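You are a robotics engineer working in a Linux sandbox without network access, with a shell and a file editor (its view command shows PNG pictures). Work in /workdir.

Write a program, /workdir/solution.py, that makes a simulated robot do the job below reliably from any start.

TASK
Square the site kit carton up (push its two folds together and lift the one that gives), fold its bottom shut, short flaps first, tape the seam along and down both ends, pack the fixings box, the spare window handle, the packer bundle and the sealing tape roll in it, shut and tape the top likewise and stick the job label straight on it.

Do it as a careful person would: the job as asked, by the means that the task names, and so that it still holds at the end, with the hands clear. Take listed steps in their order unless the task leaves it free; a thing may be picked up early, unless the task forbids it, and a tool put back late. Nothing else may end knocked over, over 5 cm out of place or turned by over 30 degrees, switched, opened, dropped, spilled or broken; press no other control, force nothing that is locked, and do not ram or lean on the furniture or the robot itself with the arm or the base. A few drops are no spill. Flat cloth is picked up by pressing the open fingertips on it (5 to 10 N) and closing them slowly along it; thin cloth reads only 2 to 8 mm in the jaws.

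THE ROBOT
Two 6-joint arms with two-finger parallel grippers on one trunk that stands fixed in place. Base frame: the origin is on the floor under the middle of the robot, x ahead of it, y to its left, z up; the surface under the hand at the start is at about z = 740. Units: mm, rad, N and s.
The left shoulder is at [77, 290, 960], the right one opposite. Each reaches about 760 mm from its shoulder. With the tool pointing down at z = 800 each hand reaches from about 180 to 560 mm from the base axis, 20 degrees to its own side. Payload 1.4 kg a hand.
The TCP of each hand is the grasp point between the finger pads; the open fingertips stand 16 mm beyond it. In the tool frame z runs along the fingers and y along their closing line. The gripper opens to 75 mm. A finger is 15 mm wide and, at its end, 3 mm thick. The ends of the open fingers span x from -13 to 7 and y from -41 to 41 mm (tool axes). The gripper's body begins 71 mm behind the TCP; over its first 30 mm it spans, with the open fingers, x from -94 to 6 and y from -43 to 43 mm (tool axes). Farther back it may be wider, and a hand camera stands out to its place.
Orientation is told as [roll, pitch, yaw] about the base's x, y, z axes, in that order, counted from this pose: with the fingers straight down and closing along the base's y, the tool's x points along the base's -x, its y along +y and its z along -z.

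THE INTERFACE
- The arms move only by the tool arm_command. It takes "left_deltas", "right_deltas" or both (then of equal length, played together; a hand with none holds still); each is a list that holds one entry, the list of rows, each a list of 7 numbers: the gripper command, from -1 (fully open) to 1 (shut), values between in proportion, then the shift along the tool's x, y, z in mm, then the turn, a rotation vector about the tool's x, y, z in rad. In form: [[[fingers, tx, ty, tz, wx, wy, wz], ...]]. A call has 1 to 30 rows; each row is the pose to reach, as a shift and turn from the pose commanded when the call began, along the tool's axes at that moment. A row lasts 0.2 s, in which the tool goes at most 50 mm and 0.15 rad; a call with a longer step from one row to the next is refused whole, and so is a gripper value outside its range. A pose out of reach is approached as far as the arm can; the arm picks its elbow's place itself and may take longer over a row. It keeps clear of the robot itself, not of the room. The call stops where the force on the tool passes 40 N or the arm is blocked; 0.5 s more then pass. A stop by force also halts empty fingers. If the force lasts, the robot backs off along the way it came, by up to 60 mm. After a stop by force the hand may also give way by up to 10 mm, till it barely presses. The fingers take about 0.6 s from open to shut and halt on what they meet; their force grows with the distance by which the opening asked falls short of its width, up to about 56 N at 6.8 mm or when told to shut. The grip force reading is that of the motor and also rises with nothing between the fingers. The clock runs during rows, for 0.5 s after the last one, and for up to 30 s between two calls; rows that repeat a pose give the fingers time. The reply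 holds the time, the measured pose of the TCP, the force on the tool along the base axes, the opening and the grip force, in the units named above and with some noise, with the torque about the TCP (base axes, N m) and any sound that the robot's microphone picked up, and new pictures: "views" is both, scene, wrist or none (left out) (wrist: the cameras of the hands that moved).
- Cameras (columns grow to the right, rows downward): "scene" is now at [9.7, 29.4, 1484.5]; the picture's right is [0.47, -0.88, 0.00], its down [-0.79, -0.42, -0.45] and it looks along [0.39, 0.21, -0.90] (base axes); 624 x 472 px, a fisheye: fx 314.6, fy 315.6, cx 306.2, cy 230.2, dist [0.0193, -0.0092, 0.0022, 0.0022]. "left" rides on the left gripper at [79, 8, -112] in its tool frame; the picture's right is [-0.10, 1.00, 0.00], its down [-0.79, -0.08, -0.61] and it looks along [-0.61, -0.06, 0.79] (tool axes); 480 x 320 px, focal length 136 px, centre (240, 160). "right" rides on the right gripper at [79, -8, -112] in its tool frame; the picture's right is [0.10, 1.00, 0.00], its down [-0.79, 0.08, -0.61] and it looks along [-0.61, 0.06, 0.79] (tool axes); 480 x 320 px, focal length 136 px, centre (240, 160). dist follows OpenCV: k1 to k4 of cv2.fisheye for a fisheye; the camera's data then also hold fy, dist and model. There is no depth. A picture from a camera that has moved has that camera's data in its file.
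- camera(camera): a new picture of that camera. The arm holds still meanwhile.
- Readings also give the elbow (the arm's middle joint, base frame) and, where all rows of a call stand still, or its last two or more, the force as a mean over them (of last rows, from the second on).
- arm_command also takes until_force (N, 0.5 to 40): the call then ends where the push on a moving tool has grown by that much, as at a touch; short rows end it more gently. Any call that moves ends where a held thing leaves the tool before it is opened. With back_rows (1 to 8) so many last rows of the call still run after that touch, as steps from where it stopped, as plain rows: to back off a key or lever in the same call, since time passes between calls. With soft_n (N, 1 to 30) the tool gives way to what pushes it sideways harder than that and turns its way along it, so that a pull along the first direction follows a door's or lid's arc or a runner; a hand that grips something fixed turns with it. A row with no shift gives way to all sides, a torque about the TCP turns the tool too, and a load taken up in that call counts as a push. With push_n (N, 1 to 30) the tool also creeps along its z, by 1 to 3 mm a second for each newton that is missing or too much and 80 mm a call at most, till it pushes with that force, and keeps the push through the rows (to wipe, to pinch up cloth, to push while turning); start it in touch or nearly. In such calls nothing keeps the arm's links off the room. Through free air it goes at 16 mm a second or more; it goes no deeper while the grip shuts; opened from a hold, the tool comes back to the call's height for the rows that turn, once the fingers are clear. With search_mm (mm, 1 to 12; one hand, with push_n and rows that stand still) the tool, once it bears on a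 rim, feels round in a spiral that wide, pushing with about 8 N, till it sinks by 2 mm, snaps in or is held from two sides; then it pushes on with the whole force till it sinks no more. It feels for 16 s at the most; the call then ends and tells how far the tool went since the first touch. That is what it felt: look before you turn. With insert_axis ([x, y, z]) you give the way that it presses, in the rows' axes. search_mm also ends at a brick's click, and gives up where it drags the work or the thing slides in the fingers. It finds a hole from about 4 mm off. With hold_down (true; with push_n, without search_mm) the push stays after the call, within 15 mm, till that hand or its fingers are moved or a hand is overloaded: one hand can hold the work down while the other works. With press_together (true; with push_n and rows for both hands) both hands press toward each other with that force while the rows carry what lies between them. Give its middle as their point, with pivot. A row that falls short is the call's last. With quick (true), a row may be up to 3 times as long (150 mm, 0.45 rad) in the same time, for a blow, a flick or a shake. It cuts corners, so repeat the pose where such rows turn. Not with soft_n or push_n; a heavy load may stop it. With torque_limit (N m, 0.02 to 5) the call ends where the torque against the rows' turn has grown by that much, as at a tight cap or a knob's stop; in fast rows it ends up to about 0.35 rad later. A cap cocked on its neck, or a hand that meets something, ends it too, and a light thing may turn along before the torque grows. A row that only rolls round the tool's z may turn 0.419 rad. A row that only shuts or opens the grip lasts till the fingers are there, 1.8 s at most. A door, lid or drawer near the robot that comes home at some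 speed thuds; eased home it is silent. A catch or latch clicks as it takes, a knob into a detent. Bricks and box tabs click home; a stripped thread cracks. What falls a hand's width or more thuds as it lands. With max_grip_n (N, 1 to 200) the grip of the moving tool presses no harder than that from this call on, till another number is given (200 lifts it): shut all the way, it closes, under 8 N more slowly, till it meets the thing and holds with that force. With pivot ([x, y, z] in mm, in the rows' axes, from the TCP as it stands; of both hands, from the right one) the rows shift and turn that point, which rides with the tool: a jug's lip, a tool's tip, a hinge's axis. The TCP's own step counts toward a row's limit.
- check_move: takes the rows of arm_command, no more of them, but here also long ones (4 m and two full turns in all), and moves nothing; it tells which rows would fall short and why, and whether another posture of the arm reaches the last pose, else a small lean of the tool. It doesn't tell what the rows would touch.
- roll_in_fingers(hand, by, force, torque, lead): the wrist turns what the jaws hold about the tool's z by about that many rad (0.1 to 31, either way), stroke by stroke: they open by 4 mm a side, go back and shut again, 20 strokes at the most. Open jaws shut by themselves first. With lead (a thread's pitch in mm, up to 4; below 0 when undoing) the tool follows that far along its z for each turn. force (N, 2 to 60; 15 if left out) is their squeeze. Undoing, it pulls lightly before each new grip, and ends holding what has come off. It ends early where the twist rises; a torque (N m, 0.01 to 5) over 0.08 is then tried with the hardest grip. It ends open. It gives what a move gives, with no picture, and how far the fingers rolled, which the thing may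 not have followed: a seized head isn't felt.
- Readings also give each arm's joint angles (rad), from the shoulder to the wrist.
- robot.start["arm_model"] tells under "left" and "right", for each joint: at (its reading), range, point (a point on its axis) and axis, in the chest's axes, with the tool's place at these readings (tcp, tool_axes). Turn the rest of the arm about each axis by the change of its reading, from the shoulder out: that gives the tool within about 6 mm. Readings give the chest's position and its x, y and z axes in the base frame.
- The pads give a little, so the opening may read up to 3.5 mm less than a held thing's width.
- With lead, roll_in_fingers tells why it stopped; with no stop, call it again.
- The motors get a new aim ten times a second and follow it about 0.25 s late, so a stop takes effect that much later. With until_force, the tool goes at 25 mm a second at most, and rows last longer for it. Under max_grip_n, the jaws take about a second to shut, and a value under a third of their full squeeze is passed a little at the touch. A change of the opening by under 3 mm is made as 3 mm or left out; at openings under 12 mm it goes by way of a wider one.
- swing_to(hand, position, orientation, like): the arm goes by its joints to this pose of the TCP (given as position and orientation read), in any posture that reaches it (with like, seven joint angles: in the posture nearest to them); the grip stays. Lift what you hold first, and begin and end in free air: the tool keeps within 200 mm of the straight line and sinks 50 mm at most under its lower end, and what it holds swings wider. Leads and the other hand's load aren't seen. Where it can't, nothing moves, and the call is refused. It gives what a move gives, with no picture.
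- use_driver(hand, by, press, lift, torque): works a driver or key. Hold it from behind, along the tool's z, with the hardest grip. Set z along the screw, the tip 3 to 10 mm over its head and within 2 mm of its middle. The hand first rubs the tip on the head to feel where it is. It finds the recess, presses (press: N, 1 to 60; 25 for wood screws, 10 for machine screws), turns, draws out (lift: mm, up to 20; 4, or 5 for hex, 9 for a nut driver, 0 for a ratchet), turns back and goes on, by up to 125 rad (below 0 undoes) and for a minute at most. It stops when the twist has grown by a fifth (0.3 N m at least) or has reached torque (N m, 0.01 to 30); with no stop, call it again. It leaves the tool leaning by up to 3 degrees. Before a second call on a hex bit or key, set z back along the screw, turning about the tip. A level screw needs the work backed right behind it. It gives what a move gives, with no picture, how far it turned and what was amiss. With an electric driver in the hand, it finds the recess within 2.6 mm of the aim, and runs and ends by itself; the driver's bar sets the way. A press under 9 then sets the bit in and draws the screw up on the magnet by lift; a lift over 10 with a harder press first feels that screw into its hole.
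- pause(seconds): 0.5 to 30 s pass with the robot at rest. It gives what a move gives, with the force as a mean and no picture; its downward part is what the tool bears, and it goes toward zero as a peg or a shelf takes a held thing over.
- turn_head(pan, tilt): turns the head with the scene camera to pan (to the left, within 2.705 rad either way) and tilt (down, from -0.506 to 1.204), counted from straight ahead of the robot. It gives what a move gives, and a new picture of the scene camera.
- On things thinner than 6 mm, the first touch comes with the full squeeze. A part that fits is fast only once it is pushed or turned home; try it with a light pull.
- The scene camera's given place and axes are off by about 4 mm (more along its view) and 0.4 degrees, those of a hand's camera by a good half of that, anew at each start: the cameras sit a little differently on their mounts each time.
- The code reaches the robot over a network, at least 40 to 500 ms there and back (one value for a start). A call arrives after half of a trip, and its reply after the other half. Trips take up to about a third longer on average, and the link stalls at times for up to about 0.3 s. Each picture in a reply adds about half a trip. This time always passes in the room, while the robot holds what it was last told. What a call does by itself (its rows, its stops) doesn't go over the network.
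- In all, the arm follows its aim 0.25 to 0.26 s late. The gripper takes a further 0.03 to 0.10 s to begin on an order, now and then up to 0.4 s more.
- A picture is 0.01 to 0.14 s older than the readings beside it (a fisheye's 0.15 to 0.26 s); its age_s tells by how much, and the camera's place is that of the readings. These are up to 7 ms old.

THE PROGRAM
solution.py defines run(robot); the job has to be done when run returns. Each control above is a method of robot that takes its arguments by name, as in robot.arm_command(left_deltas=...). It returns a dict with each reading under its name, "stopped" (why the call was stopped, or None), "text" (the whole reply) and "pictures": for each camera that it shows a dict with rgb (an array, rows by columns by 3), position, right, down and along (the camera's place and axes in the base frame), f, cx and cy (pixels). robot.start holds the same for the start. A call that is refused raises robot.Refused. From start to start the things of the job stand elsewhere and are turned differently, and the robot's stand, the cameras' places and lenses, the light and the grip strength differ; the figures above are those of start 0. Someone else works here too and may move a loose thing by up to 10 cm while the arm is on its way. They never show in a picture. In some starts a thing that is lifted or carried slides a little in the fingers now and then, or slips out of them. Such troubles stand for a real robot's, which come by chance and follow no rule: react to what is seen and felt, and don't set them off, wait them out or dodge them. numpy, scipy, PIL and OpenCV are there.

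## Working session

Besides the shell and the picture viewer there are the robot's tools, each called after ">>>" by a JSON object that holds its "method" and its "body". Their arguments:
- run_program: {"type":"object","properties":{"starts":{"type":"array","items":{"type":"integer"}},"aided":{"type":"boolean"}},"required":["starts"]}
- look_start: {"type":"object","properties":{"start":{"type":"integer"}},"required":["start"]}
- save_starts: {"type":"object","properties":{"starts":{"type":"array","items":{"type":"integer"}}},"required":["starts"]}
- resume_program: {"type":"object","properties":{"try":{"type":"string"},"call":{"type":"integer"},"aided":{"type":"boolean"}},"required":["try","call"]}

Start 0 reads:
clock: 0.0
left_position: [307.9, 138.0, 982.2]
left_orientation: [0.003, -0.019, -0.004]
left_force: [0.2, 0.6, -0.3]
left_torque: [-0.03, -0.03, 0.01]
left_opening: 75.0
left_gripper_force: 0.0
left_joint angles: [0.513, 0.223, 0.0, 1.566, 1.339, 1.583, 0.51]
left_elbow: [128.0, 262.0, 1217.0]
right_position: [354.4, -175.3, 956.3]
right_orientation: [0.016, -0.012, 0.0]
right_force: [0.4, -0.5, 0.3]
right_torque: [0.01, 0.02, 0.02]
right_opening: 75.0
right_gripper_force: 0.0
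right_joint angles: [0.347, 0.326, 0.0, 1.536, 1.262, 1.56, 0.347]
right_elbow: [158.0, -263.9, 1210.0]
chest position: [0.0, -0.0, 959.9]
chest axes: [[1.0, 0.0, 0.0], [0.0, 1.0, 0.0], [0.0, 0.0, 1.0]]
head pan, tilt: [0.487, 1.108]
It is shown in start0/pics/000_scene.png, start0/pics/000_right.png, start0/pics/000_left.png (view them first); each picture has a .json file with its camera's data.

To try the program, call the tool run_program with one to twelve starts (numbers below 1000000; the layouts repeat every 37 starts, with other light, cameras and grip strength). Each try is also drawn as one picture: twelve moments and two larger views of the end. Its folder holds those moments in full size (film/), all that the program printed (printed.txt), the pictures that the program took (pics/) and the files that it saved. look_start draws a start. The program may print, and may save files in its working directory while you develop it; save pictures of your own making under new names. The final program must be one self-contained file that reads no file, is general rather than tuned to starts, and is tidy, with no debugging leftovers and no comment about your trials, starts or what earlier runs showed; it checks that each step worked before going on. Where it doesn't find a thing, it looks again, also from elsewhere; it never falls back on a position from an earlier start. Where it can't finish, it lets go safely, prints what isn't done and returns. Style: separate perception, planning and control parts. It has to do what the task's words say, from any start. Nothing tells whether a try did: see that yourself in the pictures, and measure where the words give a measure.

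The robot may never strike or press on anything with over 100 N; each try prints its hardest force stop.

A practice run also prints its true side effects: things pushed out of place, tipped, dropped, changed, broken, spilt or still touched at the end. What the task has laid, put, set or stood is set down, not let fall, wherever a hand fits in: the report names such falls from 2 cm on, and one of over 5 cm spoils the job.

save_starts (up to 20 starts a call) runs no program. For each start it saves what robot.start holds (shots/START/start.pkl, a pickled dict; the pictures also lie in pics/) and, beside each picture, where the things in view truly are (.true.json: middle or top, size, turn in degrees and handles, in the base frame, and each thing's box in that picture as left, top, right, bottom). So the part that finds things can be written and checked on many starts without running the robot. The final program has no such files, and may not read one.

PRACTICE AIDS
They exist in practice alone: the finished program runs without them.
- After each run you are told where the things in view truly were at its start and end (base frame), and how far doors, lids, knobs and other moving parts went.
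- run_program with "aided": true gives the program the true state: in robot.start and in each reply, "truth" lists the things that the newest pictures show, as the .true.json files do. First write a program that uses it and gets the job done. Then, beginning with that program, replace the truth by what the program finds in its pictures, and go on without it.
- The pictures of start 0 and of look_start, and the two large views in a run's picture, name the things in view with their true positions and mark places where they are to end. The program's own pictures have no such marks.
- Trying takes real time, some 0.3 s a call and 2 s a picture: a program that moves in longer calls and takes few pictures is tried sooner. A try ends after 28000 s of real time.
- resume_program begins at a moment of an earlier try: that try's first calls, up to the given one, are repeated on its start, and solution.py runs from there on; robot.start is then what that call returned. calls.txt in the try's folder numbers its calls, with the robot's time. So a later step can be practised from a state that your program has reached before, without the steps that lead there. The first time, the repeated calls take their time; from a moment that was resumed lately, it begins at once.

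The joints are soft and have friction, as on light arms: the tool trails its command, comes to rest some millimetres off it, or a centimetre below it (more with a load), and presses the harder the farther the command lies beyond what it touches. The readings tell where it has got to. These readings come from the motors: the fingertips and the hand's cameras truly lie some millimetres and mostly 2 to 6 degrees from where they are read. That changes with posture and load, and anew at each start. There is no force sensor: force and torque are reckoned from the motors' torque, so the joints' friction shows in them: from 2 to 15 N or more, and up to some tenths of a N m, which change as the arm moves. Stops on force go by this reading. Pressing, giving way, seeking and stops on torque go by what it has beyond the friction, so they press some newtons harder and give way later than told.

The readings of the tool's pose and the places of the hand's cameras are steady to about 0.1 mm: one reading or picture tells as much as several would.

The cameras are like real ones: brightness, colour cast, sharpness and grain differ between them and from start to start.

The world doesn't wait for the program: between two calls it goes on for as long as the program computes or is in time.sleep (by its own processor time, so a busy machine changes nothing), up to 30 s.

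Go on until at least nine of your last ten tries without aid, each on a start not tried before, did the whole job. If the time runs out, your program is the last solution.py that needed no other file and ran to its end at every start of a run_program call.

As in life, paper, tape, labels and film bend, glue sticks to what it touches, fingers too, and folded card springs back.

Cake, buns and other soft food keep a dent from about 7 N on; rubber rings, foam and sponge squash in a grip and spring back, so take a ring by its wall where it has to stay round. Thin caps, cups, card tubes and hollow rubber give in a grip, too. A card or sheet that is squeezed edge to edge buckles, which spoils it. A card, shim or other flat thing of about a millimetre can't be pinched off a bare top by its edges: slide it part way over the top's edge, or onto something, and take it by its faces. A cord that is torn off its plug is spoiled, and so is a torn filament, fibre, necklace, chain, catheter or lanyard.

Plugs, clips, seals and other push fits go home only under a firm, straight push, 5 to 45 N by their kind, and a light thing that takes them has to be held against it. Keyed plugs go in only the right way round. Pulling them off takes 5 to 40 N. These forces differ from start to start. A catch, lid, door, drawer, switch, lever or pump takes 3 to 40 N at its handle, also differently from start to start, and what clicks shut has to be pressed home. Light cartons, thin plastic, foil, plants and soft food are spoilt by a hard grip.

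```bash
cd /workdir; ls -laR . | head -50; cat start0/pics/*.json; nproc; free -g; python3 -V
```

```text
.:
total 16
drwxr-xr-x  4 agent agent 4096 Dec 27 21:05 .
drwxr-xr-x 22 root  root  4096 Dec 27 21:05 ..
drwxr-xr-x  2 agent agent 4096 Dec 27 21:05 pics
drwxr-xr-x  3 agent agent 4096 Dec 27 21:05 start0

./pics:
total 8
drwxr-xr-x 2 agent agent 4096 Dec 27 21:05 .
drwxr-xr-x 4 agent agent 4096 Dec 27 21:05 ..

./start0:
total 12
drwxr-xr-x 3 agent agent 4096 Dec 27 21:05 .
drwxr-xr-x 4 agent agent 4096 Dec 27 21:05 ..
drwxr-xr-x 2 agent agent 4096 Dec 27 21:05 pics

./start0/pics:
total 1056
drwxr-xr-x 2 agent agent   4096 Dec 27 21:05 .
drwxr-xr-x 3 agent agent   4096 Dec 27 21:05 ..
-rw-r--r-- 1 agent agent    196 Jan  1  1970 000_left.json
-rw-r--r-- 1 agent agent 260147 Jan  1  1970 000_left.png
-rw-r--r-- 1 agent agent    197 Jan  1  1970 000_right.json
-rw-r--r-- 1 agent agent 263247 Jan  1  1970 000_right.png
-rw-r--r-- 1 agent agent    269 Jan  1  1970 000_scene.json
-rw-r--r-- 1 agent agent 531136 Jan  1  1970 000_scene.png
{"position": [227.7, 143.8, 1093.7], "right": [0.0998, 0.995, 0.0065], "down": [0.7753, -0.0818, 0.6263], "along": [0.6237, -0.0574, -0.7795], "f": 136.0, "cx": 240.0, "cy": 160.0, "age_s": 0.019}{"position": [273.5, -185.3, 1067.1], "right": [-0.0997, 0.9948, 0.0158], "down": [0.7793, 0.0682, 0.6229], "along": [0.6187, 0.0744, -0.7821], "f": 136.0, "cx": 240.0, "cy": 160.0, "age_s": 0.021}{"position": [9.7, 29.4, 1484.5], "right": [0.4672, -0.8841, 0.0], "down": [-0.7915, -0.4183, -0.4456], "along": [0.3939, 0.2082, -0.8952], "f": 314.6, "cx": 306.2, "cy": 230.2, "fy": 315.6, "dist": [0.0193, -0.0092, 0.0022, 0.0022], "model": "fisheye", "age_s": 0.232}2
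               total        used        free      shared  buff/cache   available
Mem:               3           0           3           0           0           3
Swap:              0           0           0
Python 3.13.15
```

View /workdir/start0/pics/000_scene.png

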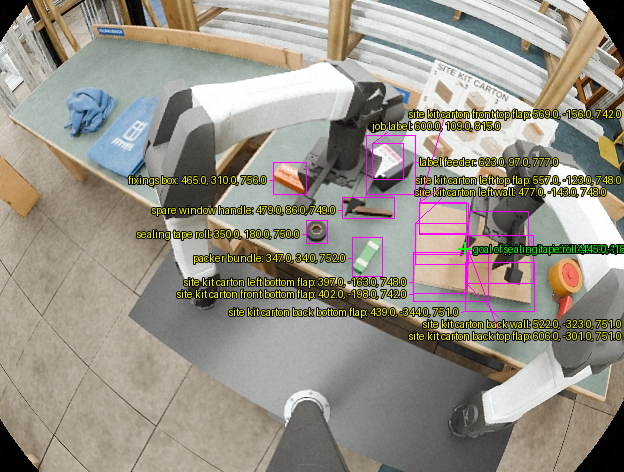

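View /workdir/start0/pics/000_right.png

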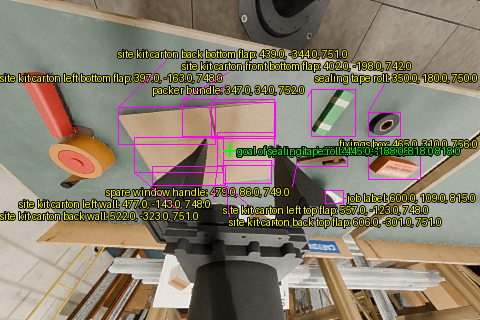

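View /workdir/start0/pics/000_left.png

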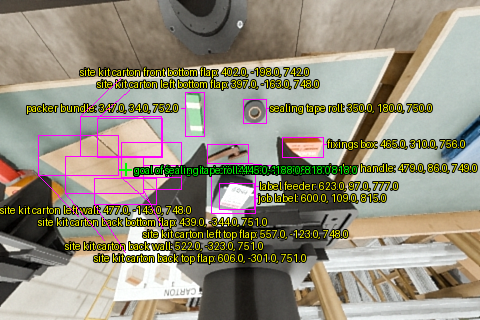

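>>> {"method": "save_starts", "body": {"starts": [0,1,2,3,4,5,6,7,8,9,10,11,12,13,14,15,16,17,18,19]}}

```text
shots/0: start.pkl, pics/000_scene.true.json, pics/000_right.true.json, pics/000_left.true.json
shots/1: start.pkl, pics/000_scene.true.json, pics/000_right.true.json, pics/000_left.true.json
shots/2: start.pkl, pics/000_scene.true.json, pics/000_right.true.json, pics/000_left.true.json
shots/3: start.pkl, pics/000_scene.true.json, pics/000_right.true.json, pics/000_left.true.json
shots/4: start.pkl, pics/000_scene.true.json, pics/000_right.true.json, pics/000_left.true.json
shots/5: start.pkl, pics/000_scene.true.json, pics/000_right.true.json, pics/000_left.true.json
shots/6: start.pkl, pics/000_scene.true.json, pics/000_right.true.json, pics/000_left.true.json
shots/7: start.pkl, pics/000_scene.true.json, pics/000_right.true.json, pics/000_left.true.json
shots/8: start.pkl, pics/000_scene.true.json, pics/000_right.true.json, pics/000_left.true.json
shots/9: start.pkl, pics/000_scene.true.json, pics/000_right.true.json, pics/000_left.true.json
shots/10: start.pkl, pics/000_scene.true.json, pics/000_right.true.json, pics/000_left.true.json
shots/11: start.pkl, pics/000_scene.true.json, pics/000_right.true.json, pics/000_left.true.json
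shots/12: start.pkl, pics/000_scene.true.json, pics/000_right.true.json, pics/000_left.true.json
shots/13: start.pkl, pics/000_scene.true.json, pics/000_right.true.json, pics/000_left.true.json
shots/14: start.pkl, pics/000_scene.true.json, pics/000_right.true.json, pics/000_left.true.json
shots/15: start.pkl, pics/000_scene.true.json, pics/000_right.true.json, pics/000_left.true.json
shots/16: start.pkl, pics/000_scene.true.json, pics/000_right.true.json, pics/000_left.true.json
shots/17: start.pkl, pics/000_scene.true.json, pics/000_right.true.json, pics/000_left.true.json
shots/18: start.pkl, pics/000_scene.true.json, pics/000_right.true.json, pics/000_left.true.json
shots/19: start.pkl, pics/000_scene.true.json, pics/000_right.true.json, pics/000_left.true.json
```

>>> {"method": "look_start", "body": {"start": 1}}

```text
clock: 0.0
left_position: [329.2, 225.8, 955.5]
left_orientation: [0.004, -0.027, -0.002]
left_force: [-0.9, 1.0, 1.0]
left_torque: [0.01, 0.0, 0.01]
left_opening: 75.0
left_gripper_force: 0.0
left_joint angles: [0.237, 0.169, 0.0, 1.733, 1.213, 1.58, 0.236]
left_elbow: [122.9, 284.9, 1220.0]
right_position: [320.5, -89.8, 956.8]
right_orientation: [0.014, -0.003, 0.006]
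right_force: [-0.5, -1.0, -0.5]
right_torque: [0.02, 0.04, 0.01]
right_opening: 75.0
right_gripper_force: 0.1
right_joint angles: [0.6, 0.37, 0.0, 1.477, 1.285, 1.56, 0.595]
right_elbow: [155.1, -234.8, 1205.9]
chest position: [0.2, 0.2, 960.1]
chest axes: [[1.0, 0.0, 0.0], [0.0, 1.0, 0.0], [0.0, 0.0, 1.0]]
head pan, tilt: [-0.098, 1.201]
pictures: runs/002_start1/pics/000_scene.png, runs/002_start1/pics/000_right.png, runs/002_start1/pics/000_left.png
```

```bash
cd /workdir; cat shots/0/pics/000_scene.true.json; echo; python3 -c "
import pickle
d=pickle.load(open('shots/0/start.pkl','rb'))
for k,v in d.items():
    if k!='pictures': print(k, v)
print({k:{a:(b if a!='rgb' else b.shape) for a,b in v.items()} for k,v in d['pictures'].items()})
"; pip list 2>/dev/null
```

```text
{"time_s": 0.0, "things": [{"name": "fixings box", "centre": [465.0, 310.0, 756.0], "size": [110.0, 50.0, 32.0], "yaw": -94.0, "tilt": 0, "foot_top_z": [740.0, 772.0], "box": [273, 162, 306, 194]}, {"name": "site kit carton inside", "top": [445.0, -188.0, 818.0], "size": [208.0, 138.0], "yaw": -76.0}, {"name": "spare window handle", "centre": [479.0, 86.0, 749.0], "size": [142.0, 40.0, 18.0], "yaw": -72.0, "tilt": 0, "foot_top_z": [740.0, 758.0], "box": [342, 197, 394, 218]}, {"name": "packer bundle", "centre": [347.0, 34.0, 752.0], "size": [100.0, 29.0, 24.0], "yaw": -8.0, "tilt": 0, "foot_top_z": [740.0, 764.0], "box": [352, 237, 382, 276]}, {"name": "sealing tape roll", "centre": [350.0, 180.0, 750.0], "size": [54.0, 54.0, 20.0], "yaw": 130.0, "tilt": 0, "foot_top_z": [740.0, 760.0], "box": [306, 220, 327, 243]}, {"name": "job label", "centre": [600.0, 109.0, 815.0], "size": [76.0, 114.0, 0.0], "yaw": -117.0, "tilt": 0, "foot_top_z": [814.0, 816.0], "box": [372, 143, 403, 179]}, {"name": "site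 kit carton left bottom flap", "centre": [397.0, -163.0, 748.0], "handles": [[374.0, -194.0, 749.0]], "moves": "turns", "axis": [0.24, -0.97, 0.03], "pivot": [434.0, -154.0, 748.0], "now": 0.0, "shut_open": [90.0, 0.0], "box": [413, 252, 467, 293]}, {"name": "site kit carton front bottom flap", "centre": [402.0, -198.0, 742.0], "handles": [[364.0, -171.0, 742.0]], "moves": "turns", "axis": [-0.24, 0.97, 0.0], "pivot": [439.0, -189.0, 742.0], "now": 0.0, "shut_open": [90.0, 0.0], "box": [413, 254, 488, 301]}, {"name": "site kit carton left wall", "centre": [477.0, -143.0, 748.0], "moves": "turns", "axis": [-0.97, -0.24, 0.0], "pivot": [496.0, -216.0, 749.0], "now": 2.0, "shut_open": [90.0, 0.0], "box": [415, 223, 468, 264]}, {"name": "site kit carton back bottom flap", "centre": [439.0, -344.0, 751.0], "handles": [[419.0, -386.0, 751.0]], "moves": "turns", "axis": [0.24, -0.97, 0.0], "pivot": [476.0, -334.0, 751.0], "now": 0.0, "shut_open": [90.0, 0.0], "box": [465, 262, 534, 311]}, {"name": "site kit carton left top flap", "centre": [557.0, -123.0, 748.0], "handles": [[586.0, -116.0, 748.0]], "moves": "turns", "axis": [-0.24, 0.97, -0.03], "pivot": [520.0, -132.0, 748.0], "now": 0.0, "shut_open": [90.0, 0.0], "box": [419, 202, 466, 234]}, {"name": "site kit carton back wall", "centre": [522.0, -323.0, 751.0], "moves": "turns", "axis": [-0.97, -0.24, 0.0], "pivot": [549.0, -429.0, 749.0], "now": 178.0, "shut_open": [90.0, 0.0], "box": [466, 235, 533, 283]}, {"name": "site kit carton front top flap", "centre": [569.0, -156.0, 742.0], "handles": [[598.0, -149.0, 742.0]], "moves": "turns", "axis": [0.24, -0.97, 0.0], "pivot": [532.0, -165.0, 742.0], "now": 0.0, "shut_open": [90.0, 0.0], "box": [419, 203, 468, 233]}, {"name": "site kit carton back top flap", "centre": [606.0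, -301.0, 751.0], "handles": [[635.0, -294.0, 751.0]], "moves": "turns", "axis": [-0.24, 0.97, 0.0], "pivot": [569.0, -311.0, 751.0], "now": 0.0, "shut_open": [90.0, 0.0], "box": [468, 211, 528, 250]}, {"name": "label feeder", "centre": [623.0, 97.0, 777.0], "size": [120.0, 118.0, 75.0], "yaw": -117.0, "tilt": 0, "foot_top_z": [740.0, 815.0], "box": [366, 135, 415, 194]}]}
stopped None
text clock: 0.0
left_position: [307.9, 138.0, 982.2]
left_orientation: [0.003, -0.019, -0.004]
left_force: [0.2, 0.6, -0.3]
left_torque: [-0.03, -0.03, 0.01]
left_opening: 75.0
left_gripper_force: 0.0
left_joint angles: [0.513, 0.223, 0.0, 1.566, 1.339, 1.583, 0.51]
left_elbow: [128.0, 262.0, 1217.0]
right_position: [354.4, -175.3, 956.3]
right_orientation: [0.016, -0.012, 0.0]
right_force: [0.4, -0.5, 0.3]
right_torque: [0.01, 0.02, 0.02]
right_opening: 75.0
right_gripper_force: 0.0
right_joint angles: [0.347, 0.326, 0.0, 1.536, 1.262, 1.56, 0.347]
right_elbow: [158.0, -263.9, 1210.0]
chest position: [0.0, -0.0, 959.9]
chest axes: [[1.0, 0.0, 0.0], [0.0, 1.0, 0.0], [0.0, 0.0, 1.0]]
head pan, tilt: [0.487, 1.108]
clock 0.0
left_position [307.9, 138.0, 982.2]
left_orientation [0.003, -0.019, -0.004]
left_force [0.2, 0.6, -0.3]
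left_torque [-0.03, -0.03, 0.01]
left_opening 75.0
left_gripper_force 0.0
left_joint angles [0.513, 0.223, 0.0, 1.566, 1.339, 1.583, 0.51]
left_elbow [128.0, 262.0, 1217.0]
right_position [354.4, -175.3, 956.3]
right_orientation [0.016, -0.012, 0.0]
right_force [0.4, -0.5, 0.3]
right_torque [0.01, 0.02, 0.02]
right_opening 75.0
right_gripper_force 0.0
right_joint angles [0.347, 0.326, 0.0, 1.536, 1.262, 1.56, 0.347]
right_elbow [158.0, -263.9, 1210.0]
chest position [0.0, -0.0, 959.9]
chest axes [[1.0, 0.0, 0.0], [0.0, 1.0, 0.0], [0.0, 0.0, 1.0]]
head pan, tilt [0.487, 1.108]
arm_model {'left': {'at': [0.51348, 0.2227, 0.0, 1.56521, 1.33937, 1.58301, 0.50981], 'range': [[-2.58309, 3.01942], [-1.53589, 2.05949], [0.0, 0.0], [0.03491, 3.05433], [-1.53589, 1.53589], [0.03491, 3.10669], [-2.05949, 2.05949]], 'point': [[60.0, 300.0, -40.9], [77.4, 290.2, 0.0], [77.4, 290.2, 0.0], [128.2, 261.5, 257.5], [347.9, 137.7, 263.3], [383.2, 117.8, 189.8], [349.5, 137.3, 154.0]], 'axis': [[0.0, 0.0, -1.0], [0.4912, 0.8711, 0.0], [0.0, 0.0, 0.0], [0.4912, 0.8711, 0.0], [0.4912, 0.8711, 0.0], [0.871, -0.4911, 0.0143], [-0.0184, -0.0036, 0.9998]], 'slides': [False, False, False, False, False, False, False], 'tcp': [307.9, 137.9, 22.2], 'tool_axes': [[-0.9998, 0.0036, -0.0184], [0.0035, 1.0, 0.0036], [0.0184, 0.0036, -0.9998]]}, 'right': {'at': [0.34767, 0.32655, 0.0, 1.53572, 1.26257, 1.5598, 0.34697], 'range': [[-2.58309, 3.01942], [-1.53589, 2.05949], [0.0, 0.0], [0.03491, 3.05433], [-1.53589, 1.53589], [0.03491, 3.10669], [-2.05949, 2.05949]], 'point': [[60.0, -300.0, -40.9], [78.8, -293.2, 0.0], [78.8, -293.2, 0.0], [158.4, -264.3, 250.0], [395.3, -178.5, 237.1], [433.6, -164.6, 163.8], [396.9, -177.5, 127.8]], 'axis': [[0.0, 0.0, 1.0], [-0.3407, 0.9402, 0.0], [0.0, 0.0, 0.0], [-0.3407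, 0.9402, 0.0], [-0.3407, 0.9402, 0.0], [-0.94, -0.3407, -0.0167], [0.012, 0.0161, -0.9998]], 'slides': [False, False, False, False, False, False, False], 'tcp': [354.4, -175.4, -3.7], 'tool_axes': [[-0.9999, -0.0007, -0.012], [-0.0009, 0.9999, 0.0161], [0.012, 0.0161, -0.9998]]}}
{'scene': {'position': array([   9.7,   29.4, 1484.5]), 'right': array([ 0.4672, -0.8841,  0.    ]), 'down': array([-0.7915, -0.4183, -0.4456]), 'along': array([ 0.3939,  0.2082, -0.8952]), 'f': 314.6, 'cx': 306.2, 'cy': 230.2, 'fy': 315.6, 'dist': array([ 0.0193, -0.0092,  0.0022,  0.0022]), 'model': 'fisheye', 'age_s': 0.232, 'rgb': (472, 624, 3)}, 'right': {'position': array([ 273.5, -185.3, 1067.1]), 'right': array([-0.0997,  0.9948,  0.0158]), 'down': array([0.7793, 0.0682, 0.6229]), 'along': array([ 0.6187,  0.0744, -0.7821]), 'f': 136.0, 'cx': 240.0, 'cy': 160.0, 'age_s': 0.021, 'rgb': (320, 480, 3)}, 'left': {'position': array([ 227.7,  143.8, 1093.7]), 'right': array([0.0998, 0.995 , 0.0065]), 'down': array([ 0.7753, -0.0818,  0.6263]), 'along': array([ 0.6237, -0.0574, -0.7795]), 'f': 136.0, 'cx': 240.0, 'cy': 160.0, 'age_s': 0.019, 'rgb': (320, 480, 3)}}
```

View /workdir/runs/002_start1/pics/000_scene.png

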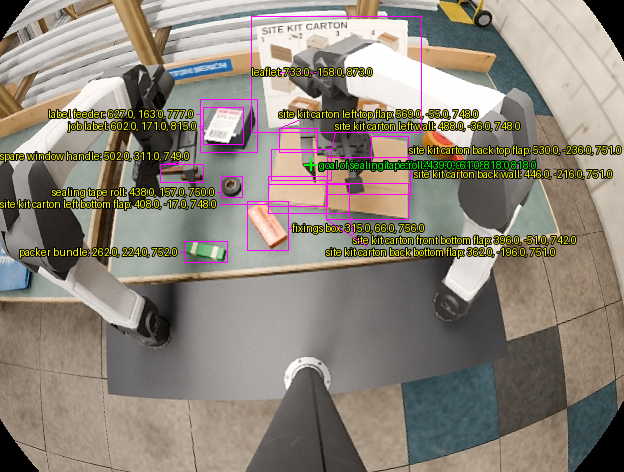

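>>> {"method": "save_starts", "body": {"starts": [20,21,22,23,24,25,26,27,28,29,30,31,32,33,34,35,36]}}

```text
shots/20: start.pkl, pics/000_scene.true.json, pics/000_right.true.json, pics/000_left.true.json
shots/21: start.pkl, pics/000_scene.true.json, pics/000_right.true.json, pics/000_left.true.json
shots/22: start.pkl, pics/000_scene.true.json, pics/000_right.true.json, pics/000_left.true.json
shots/23: start.pkl, pics/000_scene.true.json, pics/000_right.true.json, pics/000_left.true.json
shots/24: start.pkl, pics/000_scene.true.json, pics/000_right.true.json, pics/000_left.true.json
shots/25: start.pkl, pics/000_scene.true.json, pics/000_right.true.json, pics/000_left.true.json
shots/26: start.pkl, pics/000_scene.true.json, pics/000_right.true.json, pics/000_left.true.json
shots/27: start.pkl, pics/000_scene.true.json, pics/000_right.true.json, pics/000_left.true.json
shots/28: start.pkl, pics/000_scene.true.json, pics/000_right.true.json, pics/000_left.true.json
shots/29: start.pkl, pics/000_scene.true.json, pics/000_right.true.json, pics/000_left.true.json
shots/30: start.pkl, pics/000_scene.true.json, pics/000_right.true.json, pics/000_left.true.json
shots/31: start.pkl, pics/000_scene.true.json, pics/000_right.true.json, pics/000_left.true.json
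shots/32: start.pkl, pics/000_scene.true.json, pics/000_right.true.json, pics/000_left.true.json
shots/33: start.pkl, pics/000_scene.true.json, pics/000_right.true.json, pics/000_left.true.json
shots/34: start.pkl, pics/000_scene.true.json, pics/000_right.true.json, pics/000_left.true.json
shots/35: start.pkl, pics/000_scene.true.json, pics/000_right.true.json, pics/000_left.true.json
shots/36: start.pkl, pics/000_scene.true.json, pics/000_right.true.json, pics/000_left.true.json
```

```bash
cd /workdir; mkdir -p tmp; cat > tools_mont.py <<'E'
import pickle,sys,numpy as np
from PIL import Image
ims=[]
for s in range(0,12):
    d=pickle.load(open(f'shots/{s}/start.pkl','rb'))
    ims.append(d['pictures']['scene']['rgb'])
rows=[np.hstack(ims[i:i+3]) for i in range(0,12,3)]
Image.fromarray(np.vstack(rows)).save('tmp/m.png')
E
python3 tools_mont.py; python3 -c "
import json,glob
for s in range(37):
    T={}
    for f in glob.glob(f'shots/{s}/pics/*.true.json'):
        for t in json.load(open(f))['things']: T[t['name']]=t
    if s==0: print(T.keys())
    print(s, end=' ')
    for n,t in T.items():
        if 'size' in t: print('  ',n,t.get('centre',t.get('top')),t['size'],t['yaw'])
" | head -120
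```

```text
dict_keys(['fixings box', 'site kit carton inside', 'spare window handle', 'packer bundle', 'sealing tape roll', 'job label', 'site kit carton left bottom flap', 'site kit carton front bottom flap', 'site kit carton left wall', 'site kit carton back bottom flap', 'site kit carton left top flap', 'site kit carton back wall', 'site kit carton front top flap', 'site kit carton back top flap', 'label feeder'])
0    fixings box [465.0, 310.0, 756.0] [110.0, 50.0, 32.0] -94.0
   site kit carton inside [445.0, -188.0, 818.0] [208.0, 138.0] -76.0
   spare window handle [479.0, 86.0, 749.0] [142.0, 40.0, 18.0] -72.0
   packer bundle [347.0, 34.0, 752.0] [100.0, 29.0, 24.0] -8.0
   sealing tape roll [350.0, 180.0, 750.0] [54.0, 54.0, 20.0] 130.0
   job label [600.0, 109.0, 815.0] [76.0, 114.0, 0.0] -117.0
   label feeder [623.0, 97.0, 777.0] [120.0, 118.0, 75.0] -117.0
1    fixings box [315.0, 66.0, 756.0] [110.0, 50.0, 32.0] 29.0
   site kit carton inside [439.0, -61.0, 818.0] [208.0, 138.0] -103.0
   spare window handle [502.0, 311.0, 749.0] [142.0, 40.0, 18.0] 83.0
   packer bundle [262.0, 224.0, 752.0] [100.0, 29.0, 24.0] 74.0
   sealing tape roll [438.0, 157.0, 750.0] [54.0, 54.0, 20.0] 148.0
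   job label [602.0, 171.0, 815.0] [76.0, 114.0, 0.0] -109.0
   label feeder [627.0, 163.0, 777.0] [120.0, 118.0, 75.0] -109.0
   leaflet [733.0, -158.0, 873.0] [420.0, 193.0, 265.0] -88.0
2    site kit carton [487.0, -290.0, 742.0] [220.0, 96.0, 4.0] -106.0
   fixings box [452.0, -3.0, 756.0] [110.0, 50.0, 32.0] 96.0
   site kit carton inside [446.0, -278.0, 818.0] [208.0, 138.0] -106.0
   spare window handle [436.0, 196.0, 749.0] [142.0, 40.0, 18.0] -125.0
   packer bundle [585.0, -119.0, 752.0] [100.0, 29.0, 24.0] -153.0
   sealing tape roll [341.0, -33.0, 750.0] [54.0, 54.0, 20.0] -51.0
   job label [633.0, 48.0, 815.0] [76.0, 114.0, 0.0] -55.0
   red tape gun [433.0, -625.0, 769.0] [307.0, 125.0, 58.0] 9.0
3    fixings box [391.0, 160.0, 756.0] [110.0, 50.0, 32.0] 27.0
   site kit carton inside [413.0, -34.0, 818.0] [208.0, 138.0] -91.0
   spare window handle [500.0, 365.0, 749.0] [142.0, 40.0, 18.0] 68.0
   packer bundle [597.0, 163.0, 752.0] [100.0, 29.0, 24.0] 154.0
   sealing tape roll [398.0, 319.0, 750.0] [54.0, 54.0, 20.0] -102.0
   job label [707.0, 185.0, 815.0] [76.0, 114.0, 0.0] -100.0
4    fixings box [346.0, 26.0, 756.0] [110.0, 50.0, 32.0] 19.0
   site kit carton inside [485.0, -124.0, 818.0] [208.0, 138.0] -83.0
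   spare window handle [453.0, 103.0, 749.0] [142.0, 40.0, 18.0] -98.0
   packer bundle [586.0, 239.0, 752.0] [100.0, 29.0, 24.0] -13.0
   sealing tape roll [355.0, 289.0, 750.0] [54.0, 54.0, 20.0] 1.0
   job label [600.0, 111.0, 815.0] [76.0, 114.0, 0.0] -115.0
5    site kit carton [382.0, -248.0, 742.0] [220.0, 96.0, 4.0] -77.0
   fixings box [411.0, -39.0, 756.0] [110.0, 50.0, 32.0] 141.0
   site kit carton inside [341.0, -257.0, 818.0] [208.0, 138.0] -77.0
   spare window handle [551.0, -175.0, 749.0] [142.0, 40.0, 18.0] 98.0
   packer bundle [267.0, 79.0, 752.0] [100.0, 29.0, 24.0] -84.0
   sealing tape roll [445.0, 69.0, 750.0] [54.0, 54.0, 20.0] 118.0
   job label [581.0, 73.0, 815.0] [76.0, 114.0, 0.0] -110.0
6    fixings box [438.0, 247.0, 756.0] [110.0, 50.0, 32.0] -5.0
   site kit carton inside [514.0, -186.0, 818.0] [208.0, 138.0] -104.0
   spare window handle [557.0, 12.0, 749.0] [142.0, 40.0, 18.0] 23.0
   packer bundle [428.0, 18.0, 752.0] [100.0, 29.0, 24.0] -71.0
   sealing tape roll [490.0, 125.0, 750.0] [54.0, 54.0, 20.0] 110.0
   job label [594.0, 171.0, 815.0] [76.0, 114.0, 0.0] -68.0
7    fixings box [514.0, 23.0, 756.0] [110.0, 50.0, 32.0] 47.0
   site kit carton inside [460.0, -277.0, 818.0] [208.0, 138.0] 26.0
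   spare window handle [380.0, 291.0, 749.0] [142.0, 40.0, 18.0] -179.0
   packer bundle [509.0, 171.0, 752.0] [100.0, 29.0, 24.0] -42.0
   sealing tape roll [374.0, 71.0, 750.0] [54.0, 54.0, 20.0] -166.0
   job label [657.0, 30.0, 815.0] [76.0, 114.0, 0.0] -87.0
8    site kit carton [397.0, -279.0, 742.0] [220.0, 96.0, 4.0] -66.0
   fixings box [409.0, -76.0, 756.0] [110.0, 50.0, 32.0] -4.0
   site kit carton inside [359.0, -296.0, 818.0] [208.0, 138.0] -66.0
   spare window handle [449.0, 60.0, 749.0] [142.0, 40.0, 18.0] 95.0
   packer bundle [594.0, 82.0, 752.0] [100.0, 29.0, 24.0] -109.0
   sealing tape roll [363.0, 79.0, 750.0] [54.0, 54.0, 20.0] -78.0
   job label [550.0, -71.0, 815.0] [76.0, 114.0, 0.0] -103.0
   label feeder [575.0, -76.0, 777.0] [120.0, 118.0, 75.0] -103.0
9    fixings box [407.0, 90.0, 756.0] [110.0, 50.0, 32.0] -100.0
   site kit carton inside [507.0, -156.0, 818.0] [208.0, 138.0] -129.0
   spare window handle [600.0, -23.0, 749.0] [142.0, 40.0, 18.0] 0.0
   packer bundle [315.0, 175.0, 752.0] [100.0, 29.0, 24.0] 73.0
   sealing tape roll [403.0, 255.0, 750.0] [54.0, 54.0, 20.0] -78.0
   job label [556.0, 97.0, 815.0] [76.0, 114.0, 0.0] -97.0
   label feeder [581.0, 94.0, 777.0] [120.0, 118.0, 75.0] -97.0
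10    site kit carton [488.0, -149.0, 742.0] [220.0, 96.0, 4.0] -85.0
   fixings box [413.0, 76.0, 756.0] [110.0, 50.0, 32.0] 142.0
   site kit carton inside [446.0, -152.0, 818.0] [208.0, 138.0] -85.0
   spare window handle [538.0, 229.0, 749.0] [142.0, 40.0, 18.0] -115.0
   packer bundle [565.0, 47.0, 752.0] [100.0, 29.0, 24.0] -173.0
   sealing tape roll [409.0, 235.0, 750.0] [54.0, 54.0, 20.0] 126.0
   job label [698.0, 167.0, 815.0] [76.0, 114.0, 0.0] -103.0
   red tape gun [502.0, -504.0, 769.0] [307.0, 125.0, 58.0] -4.0
11    site kit carton [516.0, -266.0, 742.0] [220.0, 96.0, 4.0] -66.0
   fixings box [587.0, -21.0, 756.0] [110.0, 50.0, 32.0] -55.0
   site kit carton inside [478.0, -283.0, 818.0] [208.0, 138.0] -66.0
   spare window handle [540.0, 174.0, 749.0] [142.0, 40.0, 18.0] 96.0
   packer bundle [417.0, -29.0, 752.0] [100.0, 29.0, 24.0] 63.0
   sealing tape roll [417.0, 115.0, 750.0] [54.0, 54.0, 20.0] -149.0
   job label [729.0, 16.0, 815.0] [76.0, 114.0, 0.0] -62.0
12    site kit carton [463.0, -283.0, 742.0] [220.0, 96.0, 4.0] -80.0
   fixings box [353.0, -49.0, 756.0] [110.0, 50.0, 32.0] 21.0
   site kit carton inside [422.0, -291.0, 818.0] [208.0, 138.0] -80.0
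   spare window handle [605.0, 141.0, 749.0] [142.0, 40.0, 18.0] 126.0
   packer bundle [340.0, 84.0, 752.0] [100.0, 29.0, 24.0] 73.0
   sealing tape roll [458.0, 164.0, 750.0] [54.0, 54.0, 20.0] 55.0
   job label [617.0, -18.0, 815.0] [76.0, 114.0, 0.0] -89.0
13    site kit carton [474.0, -98.0, 742.0] [220.0, 96.0, 4.0] -60.0
   fixings box [555.0, 131.0, 756.0] [110.0, 50.0, 32.0] -177.0
   site kit carton inside [438.0, -119.0, 818.0] [208.0, 138.0] -60.0
   spare window handle [620.0, 258.0, 749.0] [142.0, 40.0, 18.0] -99.0
   packer bundle [521.0, 229.0, 752.0] [100.0, 29.0, 24.0] -25.0
   sealing tape roll [451.0, 398.0, 750.0] [54.0, 54.0, 20.0] 102.0
   job label [727.0, 244.0, 815.0] [76.0, 114.0, 0.0] -87.0
14    site kit carton [392.0, -208.0, 742.0] [220.0, 96.0, 4.0] -88.0
   fixings box [288.0, 57.0, 756.0] [110.0, 50.0, 32.0] 165.0
   site kit carton inside [350.0, -210.0, 818.0] [208.0, 138.0] -88.0
   spare window handle [444.0, 104.0, 749.0] [142.0, 40.0, 18.0] 49.0
   packer bundle [366.0, 273.0, 752.0] [100.0, 29.0, 24.0] 38.0
   sealing tape roll [319.0, 155.0, 750.0] [54.0, 54.0, 20.0] 68.0
   job label [563.0, 73.0, 815.0] [76.0, 114.0, 0.0] -97.0
   label feeder [589.0, 70.0, 777.0] [120.0, 118.0, 75.0] -97.0
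15    site kit carton [523.0, -206.0, 742.0] [220.0, 96.0, 4.0] -98.0
   fixings box [602.0, -21.0, 756.0] [110.0, 50.0, 32.0] -34.0
   site kit carton inside [482.0, -200.0, 818.0] [208.0, 138.0] -98.0
   spare window handle [582.0, 172.0, 749.0] [142.0, 40.0, 18.0] 98.0
   packer bundle [460.0, 80.0, 752.0] [100.0, 29.0, 24.0] -176.0
   sealing tape roll [412.0, 233.0, 750.0] [54.0, 54.0, 20.0] -54.0
   job label [720.0, 67.0, 815.0] [76.0, 114.0, 0.0] -84.0
16    site kit carton [446.0, -276.0, 742.0] [220.0, 96.0, 4.0] -68.0
   fixings box [353.0, -41.0, 756.0] [110.0, 50.0, 32.0] 102.0
   site kit carton inside [407.0, -292.0, 818.0] [208.0, 138.0] -68.0
   spare window handle [483.0, 122.0, 749.0] [142.0, 40.0, 18.0] -103.0
   packer bundle [363.0, 88.0, 752.0] [100.0, 29.0, 24.0] -105.0
   sealing tape roll [363.0, 216.0, 750.0] [54.0, 54.0, 20.0] 28.0Exception ignored on flushing sys.stdout:
BrokenPipeError: [Errno 32] Broken pipe
```

View /workdir/tmp/m.png

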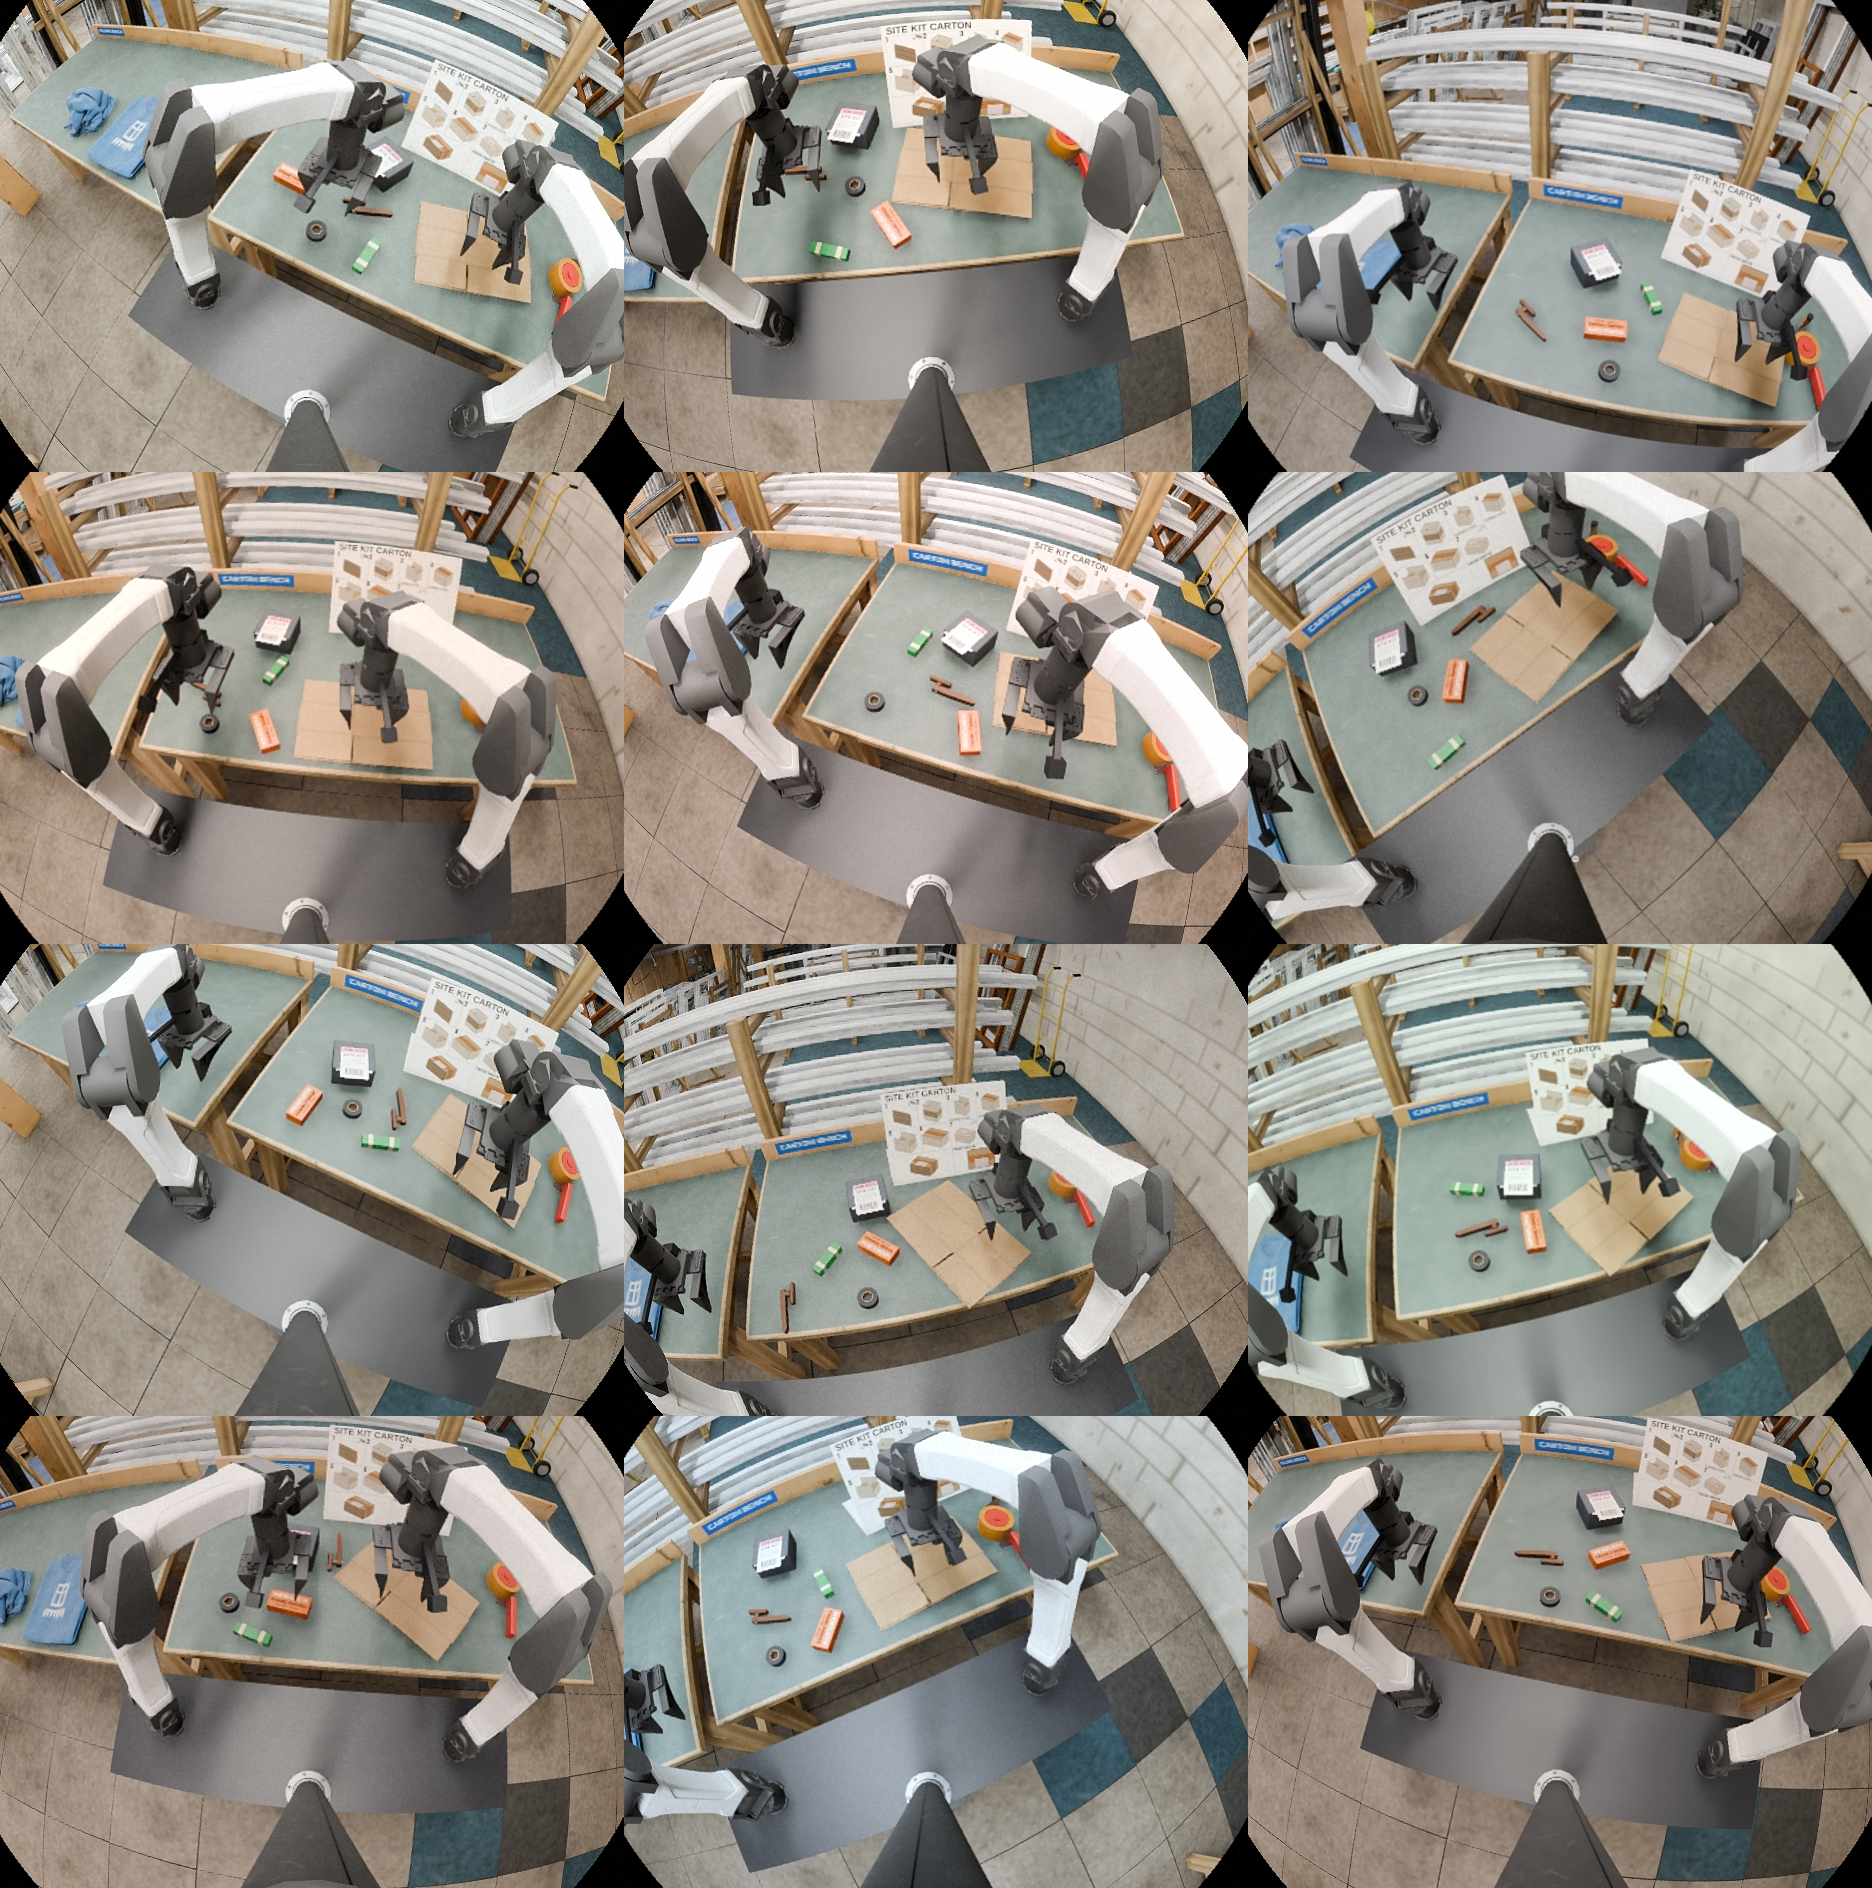

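```bash
cd /workdir; cat > tools_tab.py <<'E'
import json,glob
for s in range(37):
    T={}
    for f in glob.glob(f'shots/{s}/pics/*.true.json'):
        for t in json.load(open(f))['things']: T[t['name']]=t
    o=f'{s:2d} '
    for n,k in (('C','site kit carton inside'),('G','red tape gun'),('L','job label'),('Lf','leaflet'),('F','fixings box'),('H','spare window handle'),('P','packer bundle'),('R','sealing tape roll')):
        if k in T:
            t=T[k];c=t.get('centre',t.get('top'))
            o+=f"{n}({c[0]:.0f},{c[1]:.0f}"+(f",{t['yaw']:.0f}) " if n in 'C G L Lf'.split() else ') ')
    print(o)
    for n in T:
        if not any(a in n for a in ('carton','gun','label','leaflet','fixings','handle','packer','roll')): print('   other',n)
E
python3 tools_tab.py; python3 -c "
import json,glob
seen=set()
for f in sorted(glob.glob('shots/*/pics/*.true.json')):
    for t in json.load(open(f))['things']:
        if t['name'] not in seen and ('gun' in t['name'] or 'leaflet' in t['name'] or t['name']=='site kit carton' or 'right' in t['name']): print(f,t)
        seen.add(t['name'])
print(seen)"
```

```text
 0 C(445,-188,-76) L(600,109,-117) F(465,310) H(479,86) P(347,34) R(350,180) 
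 1 C(439,-61,-103) L(602,171,-109) Lf(733,-158,-88) F(315,66) H(502,311) P(262,224) R(438,157) 
 2 C(446,-278,-106) G(433,-625,9) L(633,48,-55) F(452,-3) H(436,196) P(585,-119) R(341,-33) 
 3 C(413,-34,-91) L(707,185,-100) F(391,160) H(500,365) P(597,163) R(398,319) 
 4 C(485,-124,-83) L(600,111,-115) F(346,26) H(453,103) P(586,239) R(355,289) 
 5 C(341,-257,-77) L(581,73,-110) F(411,-39) H(551,-175) P(267,79) R(445,69) 
 6 C(514,-186,-104) L(594,171,-68) F(438,247) H(557,12) P(428,18) R(490,125) 
 7 C(460,-277,26) L(657,30,-87) F(514,23) H(380,291) P(509,171) R(374,71) 
 8 C(359,-296,-66) L(550,-71,-103) F(409,-76) H(449,60) P(594,82) R(363,79) 
 9 C(507,-156,-129) L(556,97,-97) F(407,90) H(600,-23) P(315,175) R(403,255) 
10 C(446,-152,-85) G(502,-504,-4) L(698,167,-103) F(413,76) H(538,229) P(565,47) R(409,235) 
11 C(478,-283,-66) L(729,16,-62) F(587,-21) H(540,174) P(417,-29) R(417,115) 
12 C(422,-291,-80) L(617,-18,-89) F(353,-49) H(605,141) P(340,84) R(458,164) 
13 C(438,-119,-60) L(727,244,-87) F(555,131) H(620,258) P(521,229) R(451,398) 
14 C(350,-210,-88) L(563,73,-97) F(288,57) H(444,104) P(366,273) R(319,155) 
15 C(482,-200,-98) L(720,67,-84) F(602,-21) H(582,172) P(460,80) R(412,233) 
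16 C(407,-292,-68) L(619,101,-106) F(353,-41) H(483,122) P(363,88) R(363,216) 
17 C(488,-125,-90) L(710,130,-90) F(417,210) H(568,223) P(736,14) R(606,68) 
18 C(355,-163,-91) L(627,83,-70) F(430,22) H(491,172) P(329,70) R(330,231) 
19 C(436,-133,-83) G(415,-460,-4) L(583,152,-63) F(320,32) H(341,286) P(444,168) R(317,154) 
20 C(388,-150,-91) L(560,130,-90) F(305,65) H(461,121) P(321,136) R(362,244) 
21 C(379,-74,-81) L(567,182,-75) F(409,126) H(474,331) P(291,135) R(282,337) 
22 C(404,-285,-71) L(673,-56,-81) F(371,-84) H(510,2) P(537,137) R(367,29) 
23 C(385,-230,-99) L(617,25,-98) F(346,15) H(506,10) P(319,144) R(459,134) 
24 C(468,-187,-79) L(635,47,-68) F(340,43) H(470,42) P(404,283) R(388,173) 
25 C(388,-225,-90) L(610,30,-90) F(394,-49) H(614,134) P(505,-9) R(490,152) 
26 C(309,-253,-87) G(509,-669,1) L(580,52,-72) F(439,176) H(550,-176) P(347,26) R(256,152) 
27 C(388,-275,-90) G(469,-686,10) L(610,-20,-90) F(316,-111) H(496,-62) P(561,93) R(442,109) 
28 C(431,-185,-128) L(580,21,-94) F(412,-11) H(592,187) P(449,184) R(348,73) 
29 C(370,-260,-107) L(601,-63,-71) F(479,-46) H(545,111) P(376,198) R(390,93) 
30 C(508,-74,-116) L(690,172,-94) F(410,75) H(502,243) P(427,175) R(541,153) 
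31 C(387,-312,7) G(474,-513,22) L(545,13,-91) F(289,47) H(406,17) P(365,251) R(484,147) 
32 C(438,-275,-90) L(660,-20,-90) F(364,-96) H(568,81) P(670,-123) R(416,151) 
33 C(523,-228,-125) L(686,85,-93) F(427,-51) H(541,84) P(570,174) R(413,70) 
34 C(470,-203,-99) L(614,51,-117) F(433,-46) H(487,315) P(481,87) R(597,198) 
35 C(430,-234,-84) G(391,-570,5) L(599,43,-57) F(257,-43) H(475,5) P(390,11) R(311,131) 
36 C(389,-84,-75) L(702,170,-82) Lf(748,-181,-83) F(395,102) H(598,130) P(472,272) R(393,210) 
shots/1/pics/000_left.true.json {'name': 'leaflet', 'centre': [733.0, -158.0, 873.0], 'size': [420.0, 193.0, 265.0], 'yaw': -88.0, 'tilt': 0, 'foot_top_z': [740.0, 1005.0], 'box': [47, 196, 209, 309]}
shots/10/pics/000_left.true.json {'name': 'site kit carton', 'centre': [488.0, -149.0, 742.0], 'size': [220.0, 96.0, 4.0], 'yaw': -85.0, 'tilt': 0, 'foot_top_z': [740.0, 743.0], 'box': [72, 159, 99, 181]}
shots/10/pics/000_left.true.json {'name': 'red tape gun', 'centre': [502.0, -504.0, 769.0], 'size': [307.0, 125.0, 58.0], 'yaw': -4.0, 'tilt': 0, 'foot_top_z': [740.0, 798.0], 'handles': [[407.0, -515.0, 769.0]]}
shots/31/pics/000_left.true.json {'name': 'site kit carton right top flap', 'centre': [557.0, -167.0, 744.0], 'handles': [[553.0, -138.0, 744.0]], 'moves': 'turns', 'axis': [0.99, 0.11, 0.03], 'pivot': [561.0, -205.0, 744.0], 'now': -0.0, 'shut_open': [90.0, 0.0], 'box': [71, 175, 94, 192]}
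shots/33/pics/000_left.true.json {'name': 'site kit carton right bottom flap', 'centre': [385.0, -357.0, 744.0], 'handles': [[374.0, -321.0, 744.0]], 'moves': 'turns', 'axis': [0.57, 0.82, -0.03], 'pivot': [416.0, -379.0, 744.0], 'now': -0.0, 'shut_open': [90.0, 0.0], 'box': [0, 169, 15, 174]}
{'site kit carton left bottom flap', 'site kit carton inside', 'leaflet', 'site kit carton front bottom flap', 'site kit carton left top flap', 'site kit carton front top flap', 'label feeder', 'red tape gun', 'site kit carton right bottom flap', 'site kit carton right top flap', 'spare window handle', 'site kit carton', 'site kit carton left wall', 'site kit carton back bottom flap', 'sealing tape roll', 'job label', 'site kit carton back wall', 'fixings box', 'site kit carton back top flap', 'packer bundle'}
```

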